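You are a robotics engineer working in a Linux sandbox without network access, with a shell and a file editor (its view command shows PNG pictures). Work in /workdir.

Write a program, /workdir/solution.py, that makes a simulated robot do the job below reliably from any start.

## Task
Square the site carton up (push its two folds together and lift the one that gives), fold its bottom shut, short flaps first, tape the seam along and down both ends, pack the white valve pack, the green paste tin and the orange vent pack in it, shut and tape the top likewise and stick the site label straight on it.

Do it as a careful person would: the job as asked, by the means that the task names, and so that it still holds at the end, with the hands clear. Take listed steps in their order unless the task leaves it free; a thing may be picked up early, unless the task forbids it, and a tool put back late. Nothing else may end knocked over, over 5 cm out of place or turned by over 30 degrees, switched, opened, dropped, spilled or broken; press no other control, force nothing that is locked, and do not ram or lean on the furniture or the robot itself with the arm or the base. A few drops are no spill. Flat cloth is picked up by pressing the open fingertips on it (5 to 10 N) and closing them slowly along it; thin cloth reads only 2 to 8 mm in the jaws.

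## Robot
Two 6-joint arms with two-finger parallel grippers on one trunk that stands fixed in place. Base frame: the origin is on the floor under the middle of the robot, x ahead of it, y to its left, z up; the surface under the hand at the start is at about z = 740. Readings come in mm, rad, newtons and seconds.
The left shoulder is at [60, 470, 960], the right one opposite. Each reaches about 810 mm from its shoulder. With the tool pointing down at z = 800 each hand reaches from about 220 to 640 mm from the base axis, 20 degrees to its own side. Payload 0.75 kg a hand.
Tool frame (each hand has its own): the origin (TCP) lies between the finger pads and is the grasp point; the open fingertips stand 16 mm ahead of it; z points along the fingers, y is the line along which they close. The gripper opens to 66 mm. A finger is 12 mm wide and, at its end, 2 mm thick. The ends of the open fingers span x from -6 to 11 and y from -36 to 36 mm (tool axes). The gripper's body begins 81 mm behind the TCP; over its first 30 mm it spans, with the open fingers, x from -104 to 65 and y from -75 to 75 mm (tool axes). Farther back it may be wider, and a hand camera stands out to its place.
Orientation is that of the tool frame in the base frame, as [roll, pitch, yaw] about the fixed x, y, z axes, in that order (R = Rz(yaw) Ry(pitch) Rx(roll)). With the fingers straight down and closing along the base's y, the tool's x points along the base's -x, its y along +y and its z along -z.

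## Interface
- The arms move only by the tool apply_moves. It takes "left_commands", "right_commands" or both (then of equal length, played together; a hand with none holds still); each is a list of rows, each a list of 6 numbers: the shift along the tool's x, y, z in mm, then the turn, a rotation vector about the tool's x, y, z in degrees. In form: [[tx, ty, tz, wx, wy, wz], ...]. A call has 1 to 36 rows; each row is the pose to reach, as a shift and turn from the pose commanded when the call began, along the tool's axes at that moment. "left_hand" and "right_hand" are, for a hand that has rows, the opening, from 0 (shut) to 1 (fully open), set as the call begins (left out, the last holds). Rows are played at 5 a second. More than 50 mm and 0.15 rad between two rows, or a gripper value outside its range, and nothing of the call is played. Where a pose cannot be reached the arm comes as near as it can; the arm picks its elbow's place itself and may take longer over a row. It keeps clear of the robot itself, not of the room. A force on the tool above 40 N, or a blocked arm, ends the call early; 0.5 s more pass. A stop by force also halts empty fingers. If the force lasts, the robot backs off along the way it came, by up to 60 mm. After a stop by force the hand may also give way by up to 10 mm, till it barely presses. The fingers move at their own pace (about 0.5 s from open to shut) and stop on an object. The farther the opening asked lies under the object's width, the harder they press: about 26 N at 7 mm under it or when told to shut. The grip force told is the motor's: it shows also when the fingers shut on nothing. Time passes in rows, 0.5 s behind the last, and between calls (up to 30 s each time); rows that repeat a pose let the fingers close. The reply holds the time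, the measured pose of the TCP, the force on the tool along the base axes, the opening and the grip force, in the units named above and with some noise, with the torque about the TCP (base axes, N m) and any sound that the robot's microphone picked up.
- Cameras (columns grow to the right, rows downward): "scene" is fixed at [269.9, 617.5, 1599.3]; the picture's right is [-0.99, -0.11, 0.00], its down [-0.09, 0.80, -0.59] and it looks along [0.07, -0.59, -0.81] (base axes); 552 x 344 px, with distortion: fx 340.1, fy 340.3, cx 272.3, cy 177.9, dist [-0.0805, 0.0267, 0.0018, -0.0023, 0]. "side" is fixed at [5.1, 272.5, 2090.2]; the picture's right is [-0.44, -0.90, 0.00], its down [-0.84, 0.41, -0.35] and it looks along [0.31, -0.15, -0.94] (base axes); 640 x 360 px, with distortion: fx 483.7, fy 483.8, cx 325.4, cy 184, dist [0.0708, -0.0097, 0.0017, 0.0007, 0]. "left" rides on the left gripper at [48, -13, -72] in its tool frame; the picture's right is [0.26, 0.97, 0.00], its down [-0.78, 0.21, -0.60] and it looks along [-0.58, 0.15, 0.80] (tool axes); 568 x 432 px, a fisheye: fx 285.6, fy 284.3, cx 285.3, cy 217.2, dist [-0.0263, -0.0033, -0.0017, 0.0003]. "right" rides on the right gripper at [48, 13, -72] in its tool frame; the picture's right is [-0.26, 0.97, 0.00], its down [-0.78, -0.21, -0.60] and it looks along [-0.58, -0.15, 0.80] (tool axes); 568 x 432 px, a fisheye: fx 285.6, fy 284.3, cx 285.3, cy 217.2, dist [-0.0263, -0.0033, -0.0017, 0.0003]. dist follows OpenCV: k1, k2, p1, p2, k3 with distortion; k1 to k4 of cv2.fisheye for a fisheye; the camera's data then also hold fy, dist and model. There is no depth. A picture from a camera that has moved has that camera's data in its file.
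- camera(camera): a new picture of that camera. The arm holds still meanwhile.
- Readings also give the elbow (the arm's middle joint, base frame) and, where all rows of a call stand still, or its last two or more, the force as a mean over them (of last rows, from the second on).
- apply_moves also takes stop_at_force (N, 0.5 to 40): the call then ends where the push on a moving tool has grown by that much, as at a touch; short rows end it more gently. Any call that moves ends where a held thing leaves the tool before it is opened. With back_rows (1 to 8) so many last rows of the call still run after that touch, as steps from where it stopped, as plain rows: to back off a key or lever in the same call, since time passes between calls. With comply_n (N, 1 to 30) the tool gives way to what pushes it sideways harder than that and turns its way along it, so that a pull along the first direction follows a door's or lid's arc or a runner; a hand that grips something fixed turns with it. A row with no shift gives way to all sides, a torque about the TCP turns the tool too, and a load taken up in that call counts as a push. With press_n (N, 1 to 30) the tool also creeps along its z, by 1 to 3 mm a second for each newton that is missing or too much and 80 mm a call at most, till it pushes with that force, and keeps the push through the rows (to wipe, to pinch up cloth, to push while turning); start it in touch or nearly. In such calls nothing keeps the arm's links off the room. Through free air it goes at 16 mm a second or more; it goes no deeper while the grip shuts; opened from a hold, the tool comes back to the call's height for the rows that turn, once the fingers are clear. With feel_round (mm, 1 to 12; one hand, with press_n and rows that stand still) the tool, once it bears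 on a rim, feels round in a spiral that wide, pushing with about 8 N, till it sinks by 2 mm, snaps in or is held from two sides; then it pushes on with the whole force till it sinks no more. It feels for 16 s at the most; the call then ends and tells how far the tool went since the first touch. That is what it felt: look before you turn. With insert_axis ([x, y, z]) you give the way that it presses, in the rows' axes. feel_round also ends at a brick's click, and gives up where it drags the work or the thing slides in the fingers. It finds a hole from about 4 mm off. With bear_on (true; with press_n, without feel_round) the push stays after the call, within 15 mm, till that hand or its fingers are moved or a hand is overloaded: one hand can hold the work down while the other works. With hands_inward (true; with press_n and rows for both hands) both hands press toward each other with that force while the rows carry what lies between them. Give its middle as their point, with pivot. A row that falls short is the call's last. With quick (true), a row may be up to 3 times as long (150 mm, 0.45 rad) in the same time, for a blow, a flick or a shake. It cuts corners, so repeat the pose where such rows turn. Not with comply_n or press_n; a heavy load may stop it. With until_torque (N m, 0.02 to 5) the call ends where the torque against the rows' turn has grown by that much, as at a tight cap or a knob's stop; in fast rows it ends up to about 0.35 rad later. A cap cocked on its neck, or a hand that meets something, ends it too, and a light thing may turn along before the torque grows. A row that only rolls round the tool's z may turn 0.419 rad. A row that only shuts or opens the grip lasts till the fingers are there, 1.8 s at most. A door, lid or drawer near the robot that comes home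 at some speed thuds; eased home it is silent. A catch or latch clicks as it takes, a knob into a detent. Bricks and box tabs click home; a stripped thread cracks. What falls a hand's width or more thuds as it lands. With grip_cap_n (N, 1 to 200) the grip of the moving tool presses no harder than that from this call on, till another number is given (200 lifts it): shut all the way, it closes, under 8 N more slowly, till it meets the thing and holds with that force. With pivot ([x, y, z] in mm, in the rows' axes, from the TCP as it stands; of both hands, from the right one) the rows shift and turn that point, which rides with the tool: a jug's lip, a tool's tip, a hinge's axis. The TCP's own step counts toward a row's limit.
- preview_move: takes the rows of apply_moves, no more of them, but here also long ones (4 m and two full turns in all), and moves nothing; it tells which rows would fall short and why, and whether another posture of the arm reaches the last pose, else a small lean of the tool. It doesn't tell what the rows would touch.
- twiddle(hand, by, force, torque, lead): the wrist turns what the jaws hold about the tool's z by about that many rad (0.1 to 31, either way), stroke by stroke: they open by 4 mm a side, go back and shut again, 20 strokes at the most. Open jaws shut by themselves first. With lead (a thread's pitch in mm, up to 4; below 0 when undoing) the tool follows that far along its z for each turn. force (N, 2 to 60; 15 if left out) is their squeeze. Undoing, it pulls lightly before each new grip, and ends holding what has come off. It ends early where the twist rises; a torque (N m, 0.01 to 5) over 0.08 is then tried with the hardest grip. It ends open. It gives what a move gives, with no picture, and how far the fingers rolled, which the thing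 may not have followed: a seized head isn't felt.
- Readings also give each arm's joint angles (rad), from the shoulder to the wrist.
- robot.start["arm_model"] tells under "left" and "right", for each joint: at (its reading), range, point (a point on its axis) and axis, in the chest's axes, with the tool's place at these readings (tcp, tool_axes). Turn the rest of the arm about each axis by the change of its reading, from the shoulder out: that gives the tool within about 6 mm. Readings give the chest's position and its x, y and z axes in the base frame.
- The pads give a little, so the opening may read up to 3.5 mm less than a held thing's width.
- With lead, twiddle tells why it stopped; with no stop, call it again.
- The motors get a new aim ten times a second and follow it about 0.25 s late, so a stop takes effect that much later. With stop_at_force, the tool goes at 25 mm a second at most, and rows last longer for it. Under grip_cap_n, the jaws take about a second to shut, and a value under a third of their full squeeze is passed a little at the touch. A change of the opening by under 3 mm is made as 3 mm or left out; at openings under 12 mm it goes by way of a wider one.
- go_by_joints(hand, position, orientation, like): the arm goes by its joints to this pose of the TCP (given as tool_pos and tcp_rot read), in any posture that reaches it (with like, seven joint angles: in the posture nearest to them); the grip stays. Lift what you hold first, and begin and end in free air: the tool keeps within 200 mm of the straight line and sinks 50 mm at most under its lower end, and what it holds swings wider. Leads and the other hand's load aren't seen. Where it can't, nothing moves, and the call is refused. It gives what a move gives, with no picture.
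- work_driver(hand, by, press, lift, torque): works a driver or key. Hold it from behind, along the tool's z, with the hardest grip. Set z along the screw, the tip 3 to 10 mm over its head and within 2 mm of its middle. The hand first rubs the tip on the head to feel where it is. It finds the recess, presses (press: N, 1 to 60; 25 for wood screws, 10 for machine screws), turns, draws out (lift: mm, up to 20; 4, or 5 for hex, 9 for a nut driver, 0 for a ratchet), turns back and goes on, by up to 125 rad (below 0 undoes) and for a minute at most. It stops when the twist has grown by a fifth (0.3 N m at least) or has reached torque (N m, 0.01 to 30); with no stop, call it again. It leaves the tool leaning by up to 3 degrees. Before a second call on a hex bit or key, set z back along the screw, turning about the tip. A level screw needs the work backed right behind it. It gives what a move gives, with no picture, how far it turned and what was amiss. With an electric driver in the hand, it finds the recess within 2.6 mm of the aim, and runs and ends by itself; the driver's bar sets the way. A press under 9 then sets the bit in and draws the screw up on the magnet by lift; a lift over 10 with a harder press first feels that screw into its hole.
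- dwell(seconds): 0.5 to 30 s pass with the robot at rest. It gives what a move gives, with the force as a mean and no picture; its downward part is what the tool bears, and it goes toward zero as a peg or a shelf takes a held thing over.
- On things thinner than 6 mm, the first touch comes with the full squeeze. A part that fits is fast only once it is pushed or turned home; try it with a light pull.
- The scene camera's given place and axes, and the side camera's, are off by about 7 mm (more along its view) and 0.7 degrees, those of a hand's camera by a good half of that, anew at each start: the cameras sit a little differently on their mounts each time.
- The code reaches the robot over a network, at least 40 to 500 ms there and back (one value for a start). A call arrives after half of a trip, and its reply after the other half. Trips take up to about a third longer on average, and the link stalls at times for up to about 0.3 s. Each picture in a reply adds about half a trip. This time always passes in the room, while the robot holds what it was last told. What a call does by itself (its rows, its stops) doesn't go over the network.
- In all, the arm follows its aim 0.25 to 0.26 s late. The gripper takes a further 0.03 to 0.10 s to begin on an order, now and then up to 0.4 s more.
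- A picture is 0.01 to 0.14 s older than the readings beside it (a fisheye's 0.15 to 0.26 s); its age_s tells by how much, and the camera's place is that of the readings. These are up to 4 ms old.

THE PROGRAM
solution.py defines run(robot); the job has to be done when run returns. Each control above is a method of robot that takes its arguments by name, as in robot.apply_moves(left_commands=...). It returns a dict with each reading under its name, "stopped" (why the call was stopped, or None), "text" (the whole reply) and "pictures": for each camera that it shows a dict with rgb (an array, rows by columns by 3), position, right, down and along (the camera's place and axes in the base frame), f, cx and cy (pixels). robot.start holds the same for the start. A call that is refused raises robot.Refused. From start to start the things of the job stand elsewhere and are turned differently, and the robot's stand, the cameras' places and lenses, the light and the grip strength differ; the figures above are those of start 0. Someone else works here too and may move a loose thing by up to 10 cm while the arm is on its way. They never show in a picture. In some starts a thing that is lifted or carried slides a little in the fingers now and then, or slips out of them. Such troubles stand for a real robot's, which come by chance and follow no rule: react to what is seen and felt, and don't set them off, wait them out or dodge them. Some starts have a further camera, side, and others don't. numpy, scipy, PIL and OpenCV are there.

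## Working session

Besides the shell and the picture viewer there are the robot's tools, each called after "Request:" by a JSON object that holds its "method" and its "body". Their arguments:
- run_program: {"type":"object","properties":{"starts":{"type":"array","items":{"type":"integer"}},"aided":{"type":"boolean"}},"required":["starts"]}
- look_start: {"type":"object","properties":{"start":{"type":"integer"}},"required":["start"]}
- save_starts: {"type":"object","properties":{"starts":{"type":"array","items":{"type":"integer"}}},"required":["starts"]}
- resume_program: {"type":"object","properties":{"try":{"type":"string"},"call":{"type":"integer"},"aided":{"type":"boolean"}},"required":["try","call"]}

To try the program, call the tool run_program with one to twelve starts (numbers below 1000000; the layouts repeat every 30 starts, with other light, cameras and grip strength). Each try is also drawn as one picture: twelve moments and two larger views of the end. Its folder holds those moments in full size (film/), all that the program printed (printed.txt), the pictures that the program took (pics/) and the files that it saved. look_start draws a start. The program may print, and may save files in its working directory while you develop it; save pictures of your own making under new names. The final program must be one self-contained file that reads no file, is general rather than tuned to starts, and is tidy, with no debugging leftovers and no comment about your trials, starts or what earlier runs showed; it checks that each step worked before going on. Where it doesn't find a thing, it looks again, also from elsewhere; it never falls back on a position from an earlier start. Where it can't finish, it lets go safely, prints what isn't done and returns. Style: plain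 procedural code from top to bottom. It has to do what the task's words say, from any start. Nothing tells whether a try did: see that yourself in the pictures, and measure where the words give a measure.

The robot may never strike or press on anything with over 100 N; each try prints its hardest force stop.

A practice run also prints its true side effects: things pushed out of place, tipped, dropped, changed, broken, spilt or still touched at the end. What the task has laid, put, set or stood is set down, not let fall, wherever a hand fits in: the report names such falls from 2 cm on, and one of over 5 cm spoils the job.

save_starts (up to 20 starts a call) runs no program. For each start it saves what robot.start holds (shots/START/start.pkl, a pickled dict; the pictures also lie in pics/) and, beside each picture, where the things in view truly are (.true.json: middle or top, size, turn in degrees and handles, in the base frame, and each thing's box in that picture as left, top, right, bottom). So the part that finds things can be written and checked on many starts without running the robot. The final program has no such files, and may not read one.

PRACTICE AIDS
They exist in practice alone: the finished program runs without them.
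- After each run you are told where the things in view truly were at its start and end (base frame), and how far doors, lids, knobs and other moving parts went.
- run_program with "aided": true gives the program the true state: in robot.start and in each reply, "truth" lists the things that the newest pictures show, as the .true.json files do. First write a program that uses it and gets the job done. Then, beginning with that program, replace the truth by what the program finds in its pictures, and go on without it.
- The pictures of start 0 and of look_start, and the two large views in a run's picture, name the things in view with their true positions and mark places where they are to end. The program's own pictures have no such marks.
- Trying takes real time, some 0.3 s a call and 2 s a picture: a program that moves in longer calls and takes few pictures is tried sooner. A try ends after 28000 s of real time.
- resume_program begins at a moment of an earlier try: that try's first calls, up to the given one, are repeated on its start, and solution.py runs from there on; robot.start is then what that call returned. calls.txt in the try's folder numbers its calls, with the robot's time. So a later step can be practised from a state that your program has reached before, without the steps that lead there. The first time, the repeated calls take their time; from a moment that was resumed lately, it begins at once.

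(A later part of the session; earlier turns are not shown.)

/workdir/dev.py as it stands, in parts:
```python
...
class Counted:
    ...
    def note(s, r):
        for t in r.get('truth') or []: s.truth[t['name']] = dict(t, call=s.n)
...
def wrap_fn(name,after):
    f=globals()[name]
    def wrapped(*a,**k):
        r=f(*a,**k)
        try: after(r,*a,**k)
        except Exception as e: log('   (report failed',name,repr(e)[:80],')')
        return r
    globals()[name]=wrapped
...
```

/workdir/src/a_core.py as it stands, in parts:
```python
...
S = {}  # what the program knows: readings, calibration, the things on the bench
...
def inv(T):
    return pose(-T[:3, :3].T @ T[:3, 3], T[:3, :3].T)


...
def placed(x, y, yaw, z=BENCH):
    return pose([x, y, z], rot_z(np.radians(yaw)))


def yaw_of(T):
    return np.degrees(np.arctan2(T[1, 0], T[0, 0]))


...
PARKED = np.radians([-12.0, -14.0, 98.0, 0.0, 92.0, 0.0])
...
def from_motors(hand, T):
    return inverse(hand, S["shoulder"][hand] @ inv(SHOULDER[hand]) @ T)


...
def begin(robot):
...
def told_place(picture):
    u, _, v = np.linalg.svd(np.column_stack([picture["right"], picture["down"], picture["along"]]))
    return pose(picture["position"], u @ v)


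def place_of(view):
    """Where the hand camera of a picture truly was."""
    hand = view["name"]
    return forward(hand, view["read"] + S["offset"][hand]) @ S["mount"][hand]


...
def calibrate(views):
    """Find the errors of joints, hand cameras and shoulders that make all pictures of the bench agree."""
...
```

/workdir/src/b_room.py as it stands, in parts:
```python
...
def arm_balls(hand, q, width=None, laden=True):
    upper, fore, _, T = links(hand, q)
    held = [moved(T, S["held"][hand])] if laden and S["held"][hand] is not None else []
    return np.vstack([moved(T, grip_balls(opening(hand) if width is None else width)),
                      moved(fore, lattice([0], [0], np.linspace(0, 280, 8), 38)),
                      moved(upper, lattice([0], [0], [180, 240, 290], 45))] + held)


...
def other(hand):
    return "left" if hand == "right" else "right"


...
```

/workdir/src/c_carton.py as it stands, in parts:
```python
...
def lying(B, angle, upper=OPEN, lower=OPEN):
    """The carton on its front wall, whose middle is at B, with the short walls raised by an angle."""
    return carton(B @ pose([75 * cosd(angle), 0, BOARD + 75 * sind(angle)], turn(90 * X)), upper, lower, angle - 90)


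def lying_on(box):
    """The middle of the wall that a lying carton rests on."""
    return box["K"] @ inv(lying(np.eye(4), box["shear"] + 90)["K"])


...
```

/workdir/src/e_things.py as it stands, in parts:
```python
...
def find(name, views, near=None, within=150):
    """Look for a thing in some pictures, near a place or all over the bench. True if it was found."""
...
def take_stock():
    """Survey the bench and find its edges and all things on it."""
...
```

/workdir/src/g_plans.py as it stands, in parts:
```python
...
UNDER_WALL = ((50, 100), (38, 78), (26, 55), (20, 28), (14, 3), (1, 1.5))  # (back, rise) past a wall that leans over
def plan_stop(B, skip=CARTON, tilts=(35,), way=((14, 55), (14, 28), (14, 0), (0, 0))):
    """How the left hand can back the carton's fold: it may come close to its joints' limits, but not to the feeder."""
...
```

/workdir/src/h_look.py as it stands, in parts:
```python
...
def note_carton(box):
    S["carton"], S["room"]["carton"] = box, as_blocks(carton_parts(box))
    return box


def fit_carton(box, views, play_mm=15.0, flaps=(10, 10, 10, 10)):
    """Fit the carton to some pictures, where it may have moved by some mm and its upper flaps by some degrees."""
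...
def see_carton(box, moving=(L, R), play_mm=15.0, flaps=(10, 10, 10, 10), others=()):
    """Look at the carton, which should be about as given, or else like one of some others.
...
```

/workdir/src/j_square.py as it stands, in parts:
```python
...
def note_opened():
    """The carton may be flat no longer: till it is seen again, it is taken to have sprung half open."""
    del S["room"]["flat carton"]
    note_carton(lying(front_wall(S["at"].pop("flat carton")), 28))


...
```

```bash
cd /workdir && cat tools/rebuilt.py | head -60; echo ------; cat tools/hit.py | head -60; echo -----; grep -n "def stop_finger" -A14 src/f_poses.py; grep -n "def fold_fork" -A12 src/f_poses.py; grep -n "def fold_push" -A10 src/f_poses.py;  grep -n "def fold_line" -A6 src/f_poses.py; grep -n "UNDER_WALL" src/*.py; grep -n "def plan_stop" -A22 src/g_plans.py
```

```text
"""state of a built-file run, from its survey pictures"""
import sys,os,types; sys.path.insert(0,'/workdir')
import dev; from dev import *
def pic(d,n,width=64.5):
    hand=n.split('_')[1]; v=json.load(open(f'/workdir/runs/{d}/pics/{n}.json')); v['rgb']=cv2.imread(f'/workdir/runs/{d}/pics/{n}.png')[...,::-1].copy(); v['name']=hand
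    v['read']=from_motors(hand,told_place(v)@inv(S['told_mount'][hand])); v['place']=place_of(v)
    v['arms']=arm_balls(hand,v['read']+S['offset'][hand],width,False); return v
------
"""nearest hand part to each thing at some calls: hit.py TRY:STEP:hand:call,call"""
import sys; sys.path.insert(0,'/workdir')
from dev import *
for a in sys.argv[1:]:
    tr,step,hand,calls=a.split(':'); n=int(tr.split('start')[1]); T=offline(f's{n}_{step}')
    for c in calls.split(','):
        r=pickle.load(open(f'/workdir/runs/{tr}/replies/{c}.pkl','rb'))[1]; take_readings(r)
        W=tool(hand); b=arm_balls(hand,joints(hand),laden=False); F=S['at']['feeder']
        print(tr,c,'tcp in feeder',at(inv(F),W[:3,3]).round(),'axes x,y,z',(inv(F)@W)[:3,:3].T.round(1).tolist(),'w',opening(hand),'F',force(hand),r[hand+'_moment'])
        for k,bl in enumerate(S['room']['feeder']):
            d=np.array([distance(x[None],[bl]) for x in b]); i=d.argmin()
            print('    block',k,'%.0f'%d[i],'tool pt',at(inv(W),b[i,:3]).round(),b[i,3],'feeder pt',at(inv(F),b[i,:3]).round())
    t=T['label feeder']; print('   truth',t['size'],at(inv(F),mine(t['centre'])), T['site label']['size'],at(inv(F),mine(T['site label']['centre'])))
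-----
14:def stop_finger(B, tilt, lean, sense, back=0.0, rise=0.0):
15-    """The shut left fingers on the bench, against the carton's left fold."""
16-    return B @ at_fold([-110 - back, 0, 2.8 * cosd(lean) + rise], tilt, lean, sense, 2.5)
17-
18-
19-def fold_line(angle):
20-    return np.array([110 + 150 * cosd(angle), 0, BOARD + 150 * sind(angle)])
21-
22-
23-def fold_push(B, angle, back=0.0, rise=0.0):
24-    """The right fingers, 24 mm apart, with the lower tip on the line of the right fold."""
25-    return B @ at_fold(fold_line(angle) + [back, 0, rise], -min(25 + angle / 3, 45), 0, 1, -12)
26-
27-
28-def fold_fork(B, angle, back=0.0):
28:def fold_fork(B, angle, back=0.0):
29-    """The right fingers, 24 mm apart, astride the raised right fold."""
30-    tilt = min(50, 90 - angle / 2)
31-    depth = 24 * sind(tilt) - BOARD
32-    under = (BOARD - depth * cosd(angle)) / sind(max(angle, 90 - tilt))
33-    point = fold_line(angle) + [under + back * cosd(angle / 2), 0, back * sind(angle / 2) - depth]
34-    return B @ at_fold(point, -tilt, 0, 1, -12)
35-
36-
37-def deep_pinch(box, side, along, lean, sense, short=0.0, pitch=0.0):
38-    """The fingers astride an upper flap and down to the wall under it, or short of that by some mm."""
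39-    rotation = turn(pitch * X) @ axes([-sense * sind(lean), 0, -cosd(lean)], y=sense * Y)
40-    tip = [along + short * sense * sind(lean), 0, FLAP - 87 + 0.4 * abs(lean - 10) + short]
23:def fold_push(B, angle, back=0.0, rise=0.0):
24-    """The right fingers, 24 mm apart, with the lower tip on the line of the right fold."""
25-    return B @ at_fold(fold_line(angle) + [back, 0, rise], -min(25 + angle / 3, 45), 0, 1, -12)
26-
27-
28-def fold_fork(B, angle, back=0.0):
29-    """The right fingers, 24 mm apart, astride the raised right fold."""
30-    tilt = min(50, 90 - angle / 2)
31-    depth = 24 * sind(tilt) - BOARD
32-    under = (BOARD - depth * cosd(angle)) / sind(max(angle, 90 - tilt))
33-    point = fold_line(angle) + [under + back * cosd(angle / 2), 0, back * sind(angle / 2) - depth]
19:def fold_line(angle):
20-    return np.array([110 + 150 * cosd(angle), 0, BOARD + 150 * sind(angle)])
21-
22-
23-def fold_push(B, angle, back=0.0, rise=0.0):
24-    """The right fingers, 24 mm apart, with the lower tip on the line of the right fold."""
25-    return B @ at_fold(fold_line(angle) + [back, 0, rise], -min(25 + angle / 3, 45), 0, 1, -12)
src/g_plans.py:14:UNDER_WALL = ((50, 100), (38, 78), (26, 55), (20, 28), (14, 3), (1, 1.5))  # (back, rise) past a wall that leans over
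src/j_square.py:113:    stop = plan_stop(B, tilts=(47, 43, 39, 35), way=UNDER_WALL)[1]
src/j_square.py:114:    backing = [stop_finger(B, *stop, *step) for step in UNDER_WALL]
17:def plan_stop(B, skip=CARTON, tilts=(35,), way=((14, 55), (14, 28), (14, 0), (0, 0))):
18-    """How the left hand can back the carton's fold: it may come close to its joints' limits, but not to the feeder."""
19-    def rate(*option):
20-        poses = [stop_finger(B, *option, *step) for step in way]
21-        return margin(L, poses, ("bench", *skip), 0, extra=[(back, half + 6) for back, half in S["room"]["feeder"]]) + 9
22-
23-    return choose(rate, product(tilts, (0, -12, 12, -22), (1, -1)))
24-
25-
26-def rate_fork(B, skip=CARTON):
27-    return margin(R, [fold_push(B, 2, 34)] + [fold_fork(B, a) for a in (25, 50, 90, 135)], ("bench", *skip), 24) + 7
28-
29-
30-def raising(box, K):
31-    """The carton's poses from lying to standing at K. It lands backward, which rights it if it hangs askew."""
32-    return [shifted(between(box["K"], K, t), rise * Z - ahead * K[:3, 1]) for t, rise, ahead in
33-            ((0, 25, 0), (0.25, 60, 15), (0.5, 65, 40), (0.75, 70, 65), (1, 65, 85), (1, 28, 50), (1, 8, 17), (1, 0, 0))]
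34-
35-
36-def onto_flap(box, side, *grip):
37-    """The right hand's way onto an upper flap, leaning a little while the fingers have room for that."""
38-    pitch = -1 if side == BACK and box["K"][2, 2] > 0.5 else 1
39-    return [deep_pinch(box, side, *grip, short, pitch * lean) for short, lean in ((108, 20), (68, 16), (38, 7), (-2, 0))]
```

```bash
cd /workdir && cat tools/resurvey.py; cat tools/sq.sh; ls -d runs/*start20 runs/*start50 runs/*start80 runs/*start110 runs/*start10[0-9][0-9] 2>/dev/null | tail -50 | tr '\n' ' '; sed -n 1,16p src/g_plans.py; grep -n "def plan_work" -A22 src/g_plans.py;  grep -n "def rate_flat" -A50 src/g_plans.py
```

```text
"""usage: resurvey.py STATE [first last]: rebuild survey views from a try's replies and rate the finding"""
import sys; sys.path.insert(0,'/workdir')
import dev; from dev import *
def views_of(state,first=None,last=None):
    T=offline(state); tr=S['robot'].tr; n=S['robot'].n
    ks=[k for k in range(first or 1,(last or n)+1) if pickle.load(open(f'/workdir/runs/{tr}/replies/{k}.pkl','rb'))[0]=='camera' and 'scene' not in pickle.load(open(f'/workdir/runs/{tr}/replies/{k}.pkl','rb'))[1]['pictures']]
    if first is None: ks=ks[-2*len(SURVEY):]
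    return T,[replay_view(tr,k) for k in ks]
def top_tones(name,V):
    size,colour,centre,_=THINGS[name][0]; out=[]
    P=at(S['at'][name],np.array([[[centre[0]+x*size[0],centre[1]+y*size[1],centre[2]+size[2]/2] for x in(-.25,0,.25)] for y in(-.33,.33)]))
    for v in V:
        both,inside=sampled(v,P,np.dstack([tones(v),uncovered(v),v['rgb']]))
        ok=inside&(both[...,3]>.9)
        if ok.sum()>3: out.append((v['name'][0],np.linalg.norm(v['place'][:3,3]-P[0,0]),np.median(both[ok],0)))
    return out
if __name__=='__main__':
    T,V=views_of(sys.argv[1],*map(int,sys.argv[2:])); balance(V); print(S['white'],S['edge'],S['left edge'])
    for o in top_tones('vent pack',V): print(o[0],round(o[1]),np.round(o[2][:3]*100),o[2][4:])
    at_=dict(S['at']); S['at']={}; S['room']={}
    S["edge"] = 420 - bench_edge(V, (420, -550), -X, Y, 85, 900)
    S["left edge"] = 280 + bench_edge(V, (S["edge"] + 20, 280), Y, X, 130, 400); furnish(S['edge']); print(S['edge'],S['left edge'])
    wrap_fn('spot',lambda r,*a,**k:print('   ',[(round(float(s),2),np.round(g)) for s,g in r]))
    for name in THINGS: print(name,dev.find(name,V),at_[name][:2,3])
#!/bin/bash
sed -E 's/ +/ /g; s/\[ /[/g; s/\. / /g; s/\.\]/]/g; s/-0([] ])/0\1/g; s/np.float64//g' | cut -c1-${W:-170}
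runs/055_start20 runs/081_start20 runs/091_start1004 runs/091_start1005 runs/091_start1006 runs/091_start1007 runs/091_start1008 runs/091_start1011 runs/091_start1014 runs/091_start1019 runs/091_start1020 runs/091_start1022 runs/091_start1027 runs/092_start1005 runs/092_start1011 runs/092_start1019 runs/092_start1022 runs/093_start80 runs/098_start110 

# ---------------------------------------------------------------- planning

CARTON = ("carton", "flat carton")
MOVABLE = CARTON + GOODS


def clearance(box, skip=CARTON):
    """How far a carton would be from the other things."""
    return distance(outline(carton_parts(box)), room(("bench", "stand", *skip)))


UNDER_WALL = ((50, 100), (38, 78), (26, 55), (20, 28), (14, 3), (1, 1.5))  # (back, rise) past a wall that leans over


268:def plan_work(height, skip):
269-    return choose(lambda K: worst((lambda: rate_work(K, skip), lambda: plan_label(K, skip)[0] if height < HEIGHT else 99)),
270-                  work_places(height))[1][0]
127:def rate_flat(F, K, skip=CARTON):
128-    """How well the flat carton can be squared at a place and stood up at K."""
129-    B = front_wall(F)
130-    return worst((lambda: 15 + at(F, lattice([-186, 186], [-51], [0], 0)[:, :3])[:, 0].min() - S["edge"],
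131-                  lambda: 4 * (hardest_squeeze(B) - 14),
132-                  lambda: distance(flat_balls(F), room(("bench", "stand", *skip))), lambda: clearance(lying(B, 135), skip),
133-                  lambda: plan_stop(B, skip)[0], lambda: rate_fork(B, skip),
134-                  lambda: min(clearance(carton(W), skip) for W in raising(lying(B, 90), K)[1:6]),
135-                  lambda: plan_raising(lying(B, 90), K, skip)[0]))
136-
137-
138-def clear_slide(F, G, skip):
139-    things = room(("bench", "stand", *skip))
140-    keep = min(12.0, distance(flat_balls(F), things) - 2)
141-    return distance(np.vstack([flat_balls(between(F, G, t)) for t in (0.2, 0.4, 0.6, 0.8, 1)]), things) >= keep
142-
143-
144-def slides(F, nearest=385):
145-    """Places to slide the flat carton to, the nearest first."""
146-    shifts = sorted(product(range(-210, 211, 15), repeat=2), key=lambda d: np.hypot(*d))
147-    return [(shifted(F, [*d, 0]),) for d in shifts if nearest < F[0, 3] + d[0] < 540 and -330 < F[1, 3] + d[1] < -40]
148-
149-
150-def plan_flat(F, K, skip):
151-    """A place to square the flat carton at without turning it."""
152-    return choose(lambda G: rate_flat(G, K, skip) - np.linalg.norm(G - F) / 50 if clear_slide(F, G, skip) else -99.0,
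153-                  slides(F), 15)
154-
155-
156-def on_flat(F, hand, along, tilt, heading):
157-    """Open fingertips on the flat carton; the tool points along a heading, tilted from upright."""
158-    way = np.array([cosd(heading), sind(heading), 0])
159-    return tip_at(at(F, [along, 0, 9 + 5 * sind(tilt)]), axes(way * sind(tilt) - Z * cosd(tilt), x=-way))
160-
161-
162-def plan_press(hand, places, alongs):
163-    """Poses for a hand that stays on one spot of the flat carton through some places."""
164-    def way(along, tilt):
165-        heading = np.degrees(np.arctan2(*(at(places[-1], along * X) - SHOULDER[hand][:3, 3])[1::-1]))
166-        return [on_flat(F, hand, along, tilt, heading) for F in places]
167-
168-    rating, option = choose(lambda *o: margin(hand, way(*o), ("bench", *CARTON), 66),
169-                            ((along, tilt) for tilt in (0, 15, 30) for along in alongs), 12)
170-    return rating, way(*option)
171-
172-
173-def turning(F, by):
174-    return [turned(F, F[:3, 3], by * t * Z) for t in np.linspace(0, 1, 5)]
175-
176-
177-def plan_turn(F, by, skip):
```

```bash
cd /workdir && sed -n 400,560p src/a_core.py; grep -n "def survey" -A32 src/*.py | cut -d- -f3- | head -60; ls runs/113_start140/pics | head -24 | tr '\n' ' '; cat runs/113_start140/pics/005_left.json; ls shots | tr '\n' ' '
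```

```text
def look(hand):
    """A new picture of a hand's camera, with its true place."""
    take_readings(S["robot"].dwell(seconds=0.5))
    view = dict(S["robot"].camera(camera=hand)["pictures"][hand], name=hand)
    q = from_motors(hand, told_place(view) @ inv(S["told_mount"][hand]))
    view["read"] = q if q is not None and np.abs(q - S["read"][hand]).max() < 0.03 else S["read"][hand]
    view["place"] = place_of(view)
    view["arms"] = np.vstack([arm_balls(arm, joints(arm), laden=False) for arm in SIDE])
    return view


def project(view, points):
    """Pixels of points in the base frame."""
    points = np.asarray(points, float)
    x, y, z = at(inv(view["place"]), points.reshape(-1, 3)).T
    k = view["dist"]
    if view["model"] == "fisheye":
        r = np.hypot(x, y) + 1e-9
        t = np.arctan2(r, z)
        t2 = np.minimum(t * t, 2.5)
        g = t * (1 + t2 * (k[0] + t2 * (k[1] + t2 * (k[2] + t2 * k[3])))) / r
        u, v = x * g, y * g
    else:
        x, y = x / np.maximum(z, 1.0), y / np.maximum(z, 1.0)
        r2 = np.minimum(x * x + y * y, 1.5)
        g = 1 + r2 * (k[0] + r2 * (k[1] + r2 * k[4]))
        u = x * g + 2 * k[2] * x * y + k[3] * (r2 + 2 * x * x)
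        v = y * g + 2 * k[3] * x * y + k[2] * (r2 + 2 * y * y)
    pixels = np.stack([u * view["f"] + view["cx"], v * view["fy"] + view["cy"]], -1)
    return pixels.reshape(points.shape[:-1] + (2,))


def in_picture(view, pixels, rim=4):
    rows, columns = view["rgb"].shape[:2]
    u, v = pixels[..., 0], pixels[..., 1]
    inside = (u > rim) & (v > rim) & (u < columns - 1 - rim) & (v < rows - 1 - rim)
    if view["model"] == "fisheye":
        inside &= np.hypot(u - view["cx"], v - view["cy"]) < 0.98 * view["f"] - rim
    return inside


def grid(corner, right, down, columns, rows):
    return (np.asarray(corner, float) + np.arange(columns)[None, :, None] * np.asarray(right, float)
            + np.arange(rows)[:, None, None] * np.asarray(down, float))


def sampled(view, points, image=None):
    """What a picture shows at an array (rows, columns, 3) of points, and which of them are in it."""
    pixels = project(view, points).astype(np.float32)
    image = view["rgb"] if image is None else image
    return cv2.remap(image, pixels[..., 0], pixels[..., 1], cv2.INTER_LINEAR), in_picture(view, pixels)


# ---------------------------------------------------------------- calibration

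SURVEY = np.radians([[-26, 10, 110, 61, 65, 99], [53, 7, 100, 4, 60, 83], [34, 29, 74, 34, 82, 42],
                     [47, 46, 59, -35, 83, -120], [66, 25, 86, -48, 99, -111], [36, -32, 154, -66, 50, -48],
                     [-57, -23, 141, 54, 66, 8]])


def bench_marks(view):
    """Marks in the grain of the bench: their places on it, their looks and their rays in the camera."""
    eye = view["place"][:3, 3]
    points = grid([230, eye[1] - 450, BENCH], X, Y, 620, 900)
    flat, inside = sampled(view, points)
    inside &= np.linalg.norm(points - eye, axis=2) < 1.9 * (eye[2] - BENCH)
    grey = cv2.GaussianBlur(cv2.cvtColor(flat, cv2.COLOR_RGB2GRAY), (0, 0), 0.8)
    sift = cv2.SIFT_create(contrastThreshold=0.008, edgeThreshold=8)
    found = sift.detect(grey, cv2.erode(inside.astype(np.uint8), np.ones((9, 9))))
    found = sorted({k.pt: k for k in found}.values(), key=lambda k: -k.response)[:1500]
    if len(found) < 12:
        return None
    for k in found:
        k.angle = 0
    found, looks = sift.compute(grey, found)
    places = points[0, 0] + np.array([[*k.pt, 0] for k in found])
    return places, looks, at(inv(view["place"]), places)


def shared_marks(a, b, reach):
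    """Rays to the marks that two pictures have in common."""
    unlike = (a[1] ** 2).sum(1)[:, None] + (b[1] ** 2).sum(1) - 2 * a[1] @ b[1].T
    unlike[np.hypot(a[0][:, :1] - b[0][:, 0], a[0][:, 1:2] - b[0][:, 1]) > reach] = 1e9
    partner, best = unlike.argmin(1), np.partition(unlike, 1, axis=1)
    i = np.flatnonzero((best[:, 0] < 0.7 * best[:, 1]) & (best[:, 0] < 260 ** 2)
                       & (unlike.argmin(0)[partner] == np.arange(len(partner))))
    if len(i) < 12:
        return None
    _, fits = cv2.findHomography(a[0][i, :2], b[0][partner[i], :2], cv2.RANSAC, 1.5)
    if fits is None or fits.sum() < 12:
        return None
    i = i[fits.ravel() > 0]
    return a[2][i], b[2][partner[i]]


def calibrate(views):
    """Find the errors of joints, hand cameras and shoulders that make all pictures of the bench agree."""
    spread = np.tile([1, 0.7, 0.5, 2, 1.5, 2.5, 4, 4, 4, 0.35, 0.35, 0.35, 2, 2.5, 2, 0.3, 0.5, 0.01], 2)

    def adopt(errors):
        for hand, e in zip(SIDE, errors.reshape(2, -1)):
            S["offset"][hand] = np.radians(e[:6])
            S["mount"][hand] = shifted(spun(e[9:12]) @ S["told_mount"][hand], e[6:9])
            S["shoulder"][hand] = SHOULDER[hand] @ pose(e[12:15], turn(e[15:]))
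        for view in views:
            view["place"] = place_of(view)

    def mismatch(errors):
        adopt(errors)
        places = np.array([view["place"] for view in views])
        hits, ranges = [], 0
        for index, ray in ((first, rays_a), (second, rays_b)):
            way = np.einsum("nij,nj->ni", places[index, :3, :3], ray)
            way *= ((BENCH - places[index, 2, 3]) / way[:, 2])[:, None]
            hits.append(places[index, :2, 3] + way[:, :2])
            ranges = ranges + np.linalg.norm(way, axis=1)
        return (hits[0] - hits[1]) * (600 / ranges)[:, None]

    errors = np.zeros(36)
    for reach, scales in ((110, (30, 10, 4, 2, 1)), (6, (1, 0.7, 0.7))):
        marks = [bench_marks(view) for view in views]
        pairs = [(i, j, shared_marks(marks[i], marks[j], reach))
                 for i in range(len(views)) for j in range(i) if marks[i] and marks[j]]
        pairs = [p for p in pairs if p[2]]
        if sum(views[i]["name"] != views[j]["name"] for i, j, _ in pairs) < 2 or len(pairs) < len(views):
            return False
        first, second = (np.concatenate([[p[k]] * len(p[2][0]) for p in pairs]) for k in (0, 1))
        rays_a, rays_b = (np.vstack([p[2][k] for p in pairs]) for k in (0, 1))
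        share = np.concatenate([[min(1.0, 30 / len(p[2][0]))] * len(p[2][0]) for p in pairs])
        for scale in scales:
            for _ in range(2):
                miss = mismatch(errors)
                weight = np.repeat(share / (scale ** 2 + (miss ** 2).sum(1)), 2)
                slope = np.column_stack([(mismatch(errors + d) - miss).ravel() * 1e3 for d in np.eye(36) / 1e3])
                errors = errors - np.linalg.solve(slope.T @ (slope * weight[:, None]) + np.diag(spread ** -2.0),
                                                  slope.T @ (miss.ravel() * weight) + errors / spread ** 2)
        left_over = np.median(np.linalg.norm(mismatch(errors), axis=1))
    for hand in SIDE:
        S["aim"][hand] = joints(hand)
    return left_over < 1.5


def survey():
    """Look the bench over with both hand cameras and calibrate the arms on what they saw."""
    views = []
    swing({hand: PARKED for hand in SIDE})
    for extra in (0.0, 0.12):
        for hand in SIDE:
            for q in SURVEY:
                swing({hand: q - [extra, 0, extra / 2, 0, 0, 2 * extra]})
                views.append(look(hand))
            swing({hand: PARKED})
        if calibrate(views):
            return views
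    raise Trouble("the arms could not be calibrated on the bench")
src/a_core.py:542:def survey():
    """Look the bench over with both hand cameras and calibrate the arms on what they saw."""
    views = []
    swing({hand: PARKED for hand in SIDE})
    for extra in (0.0, 0.12):
        for hand in SIDE:
            for q in SURVEY:
                swing({hand: q - [extra, 0, extra / 2, 0, 0, 2 * extra]})
                views.append(look(hand))
            swing({hand: PARKED})
        if calibrate(views):
            return views
    raise Trouble("the arms could not be calibrated on the bench")
000_left.json 000_left.png 000_right.json 000_right.png 000_scene.json 000_scene.png 000_side.json 000_side.png 005_left.json 005_left.png 009_left.json 009_left.png 012_left.json 012_left.png 017_left.json 017_left.png 020_left.json 020_left.png 024_left.json 024_left.png 028_left.json 028_left.png 033_right.json 033_right.png {"position": [496.0, 554.2, 1042.9], "right": [-0.3294, -0.7606, 0.5594], "down": [-0.9384, 0.3291, -0.1049], "along": [-0.1043, -0.5596, -0.8222], "f": 285.6, "cx": 285.3, "cy": 217.2, "fy": 284.3, "dist": [-0.0263, -0.0033, -0.0017, 0.0003], "model": "fisheye", "age_s": 0.179}0 1 10 1000 1001 1002 1003 1004 1005 1006 1007 1008 1009 1010 1011 1012 1013 1014 1015 1016 1017 1018 1019 1020 1021 1022 1023 1024 1025 1026 1027 1028 1029 1030 1031 1032 1033 1034 1035 1036 1037 1038 1039 11 12 13 14 15 16 17 18 19 2 20 21 22 23 24 25 26 27 28 29 3 4 5 6 7 8 9 
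```

Request:
{"method": "save_starts", "body": {"starts": [130,140]}}

```text
shots/130: start.pkl, pics/000_scene.true.json, pics/000_right.true.json, pics/000_left.true.json, pics/000_side.true.json
shots/140: start.pkl, pics/000_scene.true.json, pics/000_right.true.json, pics/000_left.true.json, pics/000_side.true.json
```

```bash
cd /workdir && cat > tools/rebuilt.py <<'EOF'
"""state of a built-file run, from its survey pictures"""
import sys,os,types; sys.path.insert(0,'/workdir')
import dev; from dev import *
def pic(d,n,width=64.5,other_q=None):
    hand=n.split('_')[1]; v=json.load(open(f'/workdir/runs/{d}/pics/{n}.json')); v['rgb']=cv2.imread(f'/workdir/runs/{d}/pics/{n}.png')[...,::-1].copy(); v['name']=hand
    v['read']=from_motors(hand,told_place(v)@inv(S['told_mount'][hand])); v['place']=place_of(v)
    v['arms']=arm_balls(hand,v['read']+S['offset'][hand],width,False)
    if other_q is not None: v['arms']=np.vstack([v['arms'],arm_balls(other(hand),other_q,64.5,False)])
    return v
def names(d): return sorted((os.path.basename(p)[:-4] for p in glob.glob(f'/workdir/runs/{d}/pics/*.png') if not os.path.basename(p).startswith('000')),key=lambda n:int(n.split('_')[0]))
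def rebuild(d):
    f=f'/workdir/state/rebuilt_{d}.pkl'
    if os.path.exists(f): S.update(pickle.load(open(f,'rb'))); S['robot']=types.SimpleNamespace(truth={},n=0); return
    st=pickle.load(open(f"/workdir/shots/{d.split('start')[1]}/start.pkl",'rb')); begin(types.SimpleNamespace(start=st,truth={},n=0))
    V=[pic(d,n,other_q=PARKED) for n in names(d)[:14]]; print('calibrated',calibrate(V))
    dev.survey=lambda:V; dev.take_stock()
    pickle.dump({k:v for k,v in S.items() if k!='robot'},open(f,'wb'))
EOF
cat > /tmp/t140.py <<'EOF'
import sys; sys.path.insert(0,'/workdir/tools')
from rebuilt import *
d='113_start140'; rebuild(d)
for n,T in S['at'].items(): print(n,T[:2,3],round(yaw_of(T)))
note('valve pack',placed(373,161,16)); note('paste tin',placed(454,241,0)); note('tape gun',placed(493,-697,5))
V=[pic(d,'270_left'),pic(d,'273_right')]; print(find('flat carton',V,placed(450,-200,-97),200),S['at']['flat carton'][:2,3],yaw_of(S['at']['flat carton']))
note_opened()
def show(tag,r): B=lying_on(r[0]); print(tag,'share %.2f'%r[1],'B',B[:3,3],round(yaw_of(B)),'angle %.0f'%(r[0]['shear']+90),r[0]['upper'],r[0]['lower'])
def see_with(V,**k):
    it=iter(V*3); dev.peer=lambda *a,**k:[next(it)]
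    B=lying_on(S['carton']); return dev.see_carton(S['carton'],play_mm=20,others=[lying(B,a) for a in (2,15,28,60,90)])
wrap_fn('fit_carton',lambda r,b,v,*a,**k:show('  fit from %.0f %s'%(b['shear']+90,a[:1]),r))
b=see_with([pic(d,'298_left'),pic(d,'302_right')]); show('opened',(b,0)); B=lying_on(b)
print(plan_stop(B, tilts=(47, 43, 39, 35), way=UNDER_WALL))
note_carton(lying(B,108)); V=[pic(d,'318_left'),pic(d,'320_right',24)]; dev.fit_carton(S['carton'],V,20)
note_carton(lying(B,60)); b=see_with([pic(d,'326_left'),pic(d,'330_right')]); show('after',(b,0))
EOF
python3 /tmp/t140.py
```

```text
calibrated True
flat carton [ 474.7 -332.7] -95
feeder [521.9  49.1] -7
tape gun [ 492.8 -643.6] 1
leaflet [ 668.6 -273.3] -5
valve pack [381.8 -41.9] 40
paste tin [369.   66.3] 0
vent pack [555.2 188.1] -75
True [ 412.9 -289.7] -98.86157138483681
  fit from 28 (20,) share 0.96 B [ 423.  -214.1  740.2] -98 angle 28 [ 0.3  1.5  0.4 -1.9] [3.6 1.5 0.8 3.7]
  fit from 2 (20,) share 0.40 B [ 424.2 -214.2  740.2] -98 angle 2 [ -0.2 -11.4  -3.3  -9. ] [-0.1  0.8 -1.8  4. ]
  fit from 15 (20,) share 0.96 B [ 423.  -214.1  740.3] -98 angle 28 [ 0.4  1.4  0.5 -1.9] [3.7 1.5 0.8 3.6]
  fit from 28 (20,) share 0.96 B [ 423.  -214.1  740.2] -98 angle 28 [ 0.3  1.5  0.4 -1.9] [3.6 1.5 0.8 3.7]
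  fit from 60 (20,) share 0.32 B [ 422.6 -215.5  740.3] -98 angle 62 [-6.1 -7.4  2.3 -2.7] [ 0.  -6.1  2.9 -0.6]
  fit from 90 (20,) share 0.38 B [ 422.7 -215.1  739.9] -98 angle 91 [-2.6 -0.6 -1.8 -2.7] [-2.2 -7.   3.6 -0.4]
opened share 0.00 B [ 423.  -214.1  740.2] -98 angle 28 [ 0.3  1.5  0.4 -1.9] [3.6 1.5 0.8 3.7]
(np.float64(15.465095505702266), (35, -22, 1))
  fit from 108 (20,) share 0.18 B [ 426.8 -206.1  739.9] -104 angle 104 [ 3.1  1.4  2.7 14.4] [-0.2  0.6 -2.7  0. ]
  fit from 60 (20,) share 0.16 B [ 423.1 -222.   740.1] -105 angle 71 [ 0.4  1.  -0.4 14.9] [-0.  -3.4 -1.8  0. ]
  fit from 2 (20,) share 0.21 B [ 424.7 -213.9  740.1] -105 angle 8 [-0.7 -0.8  2.3 15.4] [ 0.  -1.9 -0.3  0. ]
  fit from 15 (20,) share 0.22 B [ 423.4 -212.1  740.2] -106 angle 16 [ 0.8 -2.1  2.9 19. ] [-0.  -0.8  0.3  0.1]
  fit from 28 (20,) share 0.20 B [ 422.6 -211.   740.1] -106 angle 23 [ 0.6  1.8  2.9 20.8] [ 0.1  1.8 -1.2  0.1]
  fit from 60 (20,) share 0.16 B [ 423.1 -222.   740.1] -105 angle 71 [ 0.4  1.  -0.4 14.9] [-0.  -3.4 -1.8  0. ]
  fit from 90 (20,) share 0.26 B [ 432.9 -203.3  740.3] -104 angle 81 [-1.7  0.1 -1.1  2.2] [ -0.3 -11.2  -1.4   0. ]
  fit from 60 (35,) share 0.24 B [ 413.4 -230.8  740.4] -107 angle 74 [ 0.   1.2 -0.6 25.2] [ 0.1 -3.2 -2.2  0. ]
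  fit from 60 (30,) share 0.27 B [471.4 -39.7 739.9] -107 angle 50 [-6.9 -1.4 -0.1  0.2] [-0.3  8.4 -1.7  0. ]
  fit from 60 (30,) share 0.27 B [ 420.8 -206.6  740.1] -107 angle 70 [-0.4 -0.2 -1.2 24.9] [-0.1 -5.   1.7 -0. ]
  fit from 60 (30,) share 0.10 B [498.6 -66.4 739.9] -128 angle 67 [12.   2.3  1.3 -2. ] [-1.1 16.8 -0.3 -0.1]
  fit from 70 (10,) share 0.26 B [ 420.4 -206.5  740.1] -107 angle 70 [-0.6  0.1 -1.  26. ] [-0.1 -8.7  2.4 -0.1]
  fit from 2 (35,) share 0.21 B [ 424.4 -214.3  740.1] -105 angle 9 [-0.4  0.1  2.5 15.7] [ 0.  -2.  -0.5  0. ]
  fit from 2 (30,) share 0.66 B [470.8 -67.2 740.1] -107 angle 9 [3.3 0.1 0.4 4. ] [ 3.2  0.5 -0.3  0.1]
  fit from 2 (30,) share 0.24 B [ 455.1 -114.9  740.2] -106 angle 11 [ 2.4  0.9  0.9 11. ] [-0.1 -0.4 -2.4  0. ]
  fit from 2 (30,) share 0.67 B [470.9 -67.2 740. ] -107 angle 9 [3.3 0.  0.5 3.3] [ 3.3  0.5 -0.2  0. ]
  fit from 9 (10,) share 0.65 B [470.7 -67.1 740.1] -107 angle 9 [ 3.6 -0.   0.8  6.1] [ 4.1  0.5 -0.4  0. ]
  fit from 15 (35,) share 0.22 B [ 423.4 -212.   740.2] -106 angle 16 [ 0.7 -1.8  3.3 19. ] [ 0.1 -0.2 -0.7 -0. ]
  fit from 15 (30,) share 0.67 B [470.8 -67.2 740.1] -107 angle 9 [3.1 0.3 0.4 4. ] [ 3.1  0.7 -0.2  0. ]
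  fit from 15 (30,) share 0.23 B [ 446.8 -135.3  740.2] -106 angle 19 [ 0.1  3.1  1.4 17.6] [ 0.  -1.3 -1.3 -0.1]
  fit from 15 (30,) share 0.67 B [470.9 -67.2 740.1] -107 angle 9 [3.1 0.3 0.4 3.4] [ 3.1  0.7 -0.1  0. ]
  fit from 9 (10,) share 0.65 B [470.7 -67.1 740.1] -107 angle 9 [3.6 0.  0.7 6.2] [ 4.   0.6 -0.4  0. ]
  fit from 28 (35,) share 0.21 B [ 423.  -209.7  740.1] -106 angle 22 [ 0.4  2.4  3.4 20.8] [-0.1  3.3 -1.6 -0. ]
  fit from 28 (30,) share 0.23 B [ 444.8 -139.7  740.1] -107 angle 30 [ 1.1 -0.2  1.6 19. ] [ 0.1  2.1 -0.9  0. ]
  fit from 28 (30,) share 0.44 B [475.  -46.7 740. ] -108 angle 24 [-2.4 -1.8  2.1 14.3] [-0.  -1.1  2.1 -0.1]
  fit from 28 (30,) share 0.34 B [ 453.  -112.1  740.2] -107 angle 37 [ 3.9  1.4  2.1 17.7] [ 0.7  3.4 -3.4  0. ]
  fit from 9 (10,) share 0.66 B [470.6 -67.1 740.1] -107 angle 9 [ 3.8 -0.1  0.9  7.8] [ 4.4  0.4 -0.6  0. ]
  fit from 60 (35,) share 0.24 B [ 413.4 -230.8  740.4] -107 angle 74 [ 0.   1.2 -0.6 25.2] [ 0.1 -3.2 -2.2  0. ]
  fit from 60 (30,) share 0.27 B [471.4 -39.7 739.9] -107 angle 50 [-6.9 -1.4 -0.1  0.2] [-0.3  8.4 -1.7  0. ]
  fit from 60 (30,) share 0.27 B [ 420.8 -206.6  740.1] -107 angle 70 [-0.4 -0.2 -1.2 24.9] [-0.1 -5.   1.7 -0. ]
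  fit from 60 (30,) share 0.10 B [498.6 -66.4 739.9] -128 angle 67 [12.   2.3  1.3 -2. ] [-1.1 16.8 -0.3 -0.1]
  fit from 9 (10,) share 0.67 B [470.5 -67.  740.1] -107 angle 9 [ 3.9 -0.2  1.1  8.7] [ 4.4  0.3 -0.7  0.1]
  fit from 90 (35,) share 0.40 B [ 423.5 -199.8  740.2] -106 angle 75 [ 6.2  5.6  3.  24.3] [ 2.8 -4.  -0.8  0. ]
  fit from 90 (30,) share 0.38 B [ 422.4 -199.8  740.1] -106 angle 75 [ 7.9  5.2  5.7 25.8] [ 0.1 -0.4  4.8  0.1]
  fit from 90 (30,) share 0.25 B [ 439.2 -114.5  739.8] -101 angle 96 [ 5.   5.5  0.1 27.2] [ 1.7 20.1  0.5 -0. ]
  fit from 90 (30,) share 0.25 B [ 458.2 -108.5  740.2] -109 angle 92 [-4.5 -6.6  2.4 -0.1] [-0.8 -3.7  0.4 -0. ]
  fit from 9 (10,) share 0.67 B [470.4 -67.  740.1] -107 angle 9 [ 3.9 -0.2  1.3  9.2] [ 4.4  0.3 -0.8  0.2]
after share 0.00 B [470.4 -67.  740.1] -107 angle 9 [ 3.9 -0.2  1.3  9.2] [ 4.4  0.3 -0.8  0.2]
```

```bash
cd /workdir && python3 - <<'EOF'
L=[l.split() for l in open('runs/113_start130/calls.txt')]
for i,l in enumerate(L[:-1]):
    if l[-1]=='dwell' and L[i+1][-1]!='camera': print(l)
EOF
python3 - <<'EOF'
import glob
for d in sorted(glob.glob('/workdir/runs/*_start117')):
    L=[l.split() for l in open(d+'/calls.txt')]
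    print(d,[l[0] for i,l in enumerate(L[:-1]) if l[-1]=='dwell' and L[i+1][-1]!='camera'], open(d+'/printed.txt').read()[:400])
EOF
```

```text
['458', '944.7', 's', 'dwell']
['462', '952.3', 's', 'dwell']
['466', '959.0', 's', 'dwell']
/workdir/runs/099_start117 ['423'] Tape: 227 mm along the seam, and down the ends 50 mm and 50 mm
Mishap: stopped in row 4 (right hand): the force on the tool passed its limit at 40 N (the readings are from after the stop); the commanded pose is now the measured one
Tape: 227 mm along the seam, and down the ends 50 mm and 50 mm
Label: 0.3 degrees askew
The carton is packed, taped and labelled.

/workdir/runs/100_start117 ['66'] 
/workdir/runs/104_start117 [] clock: 926.2
left_tool_pos: [295.5, 207.7, 966.0]
left_tcp_rot: [3.102, 0.309, 2.222]
left_force: [3.1, -2.2, 1.7]
left_moment: [0.08, 0.16, 0.01]
left_grip_width: 65.6
left_finger_force: 0.0
left_joint angles: [0.85, -0.155, 0.0, 2.1, -0.024, 0.887, -0.052]
left_elbow: [68.0, 461.0, 1266.1]
right_tool_pos: [374.4, 128.3, 810.4]
right_tcp_rot: [3.122, 0.455, -1.995]
right_force: [-6.7, -13.4, -1.8
```

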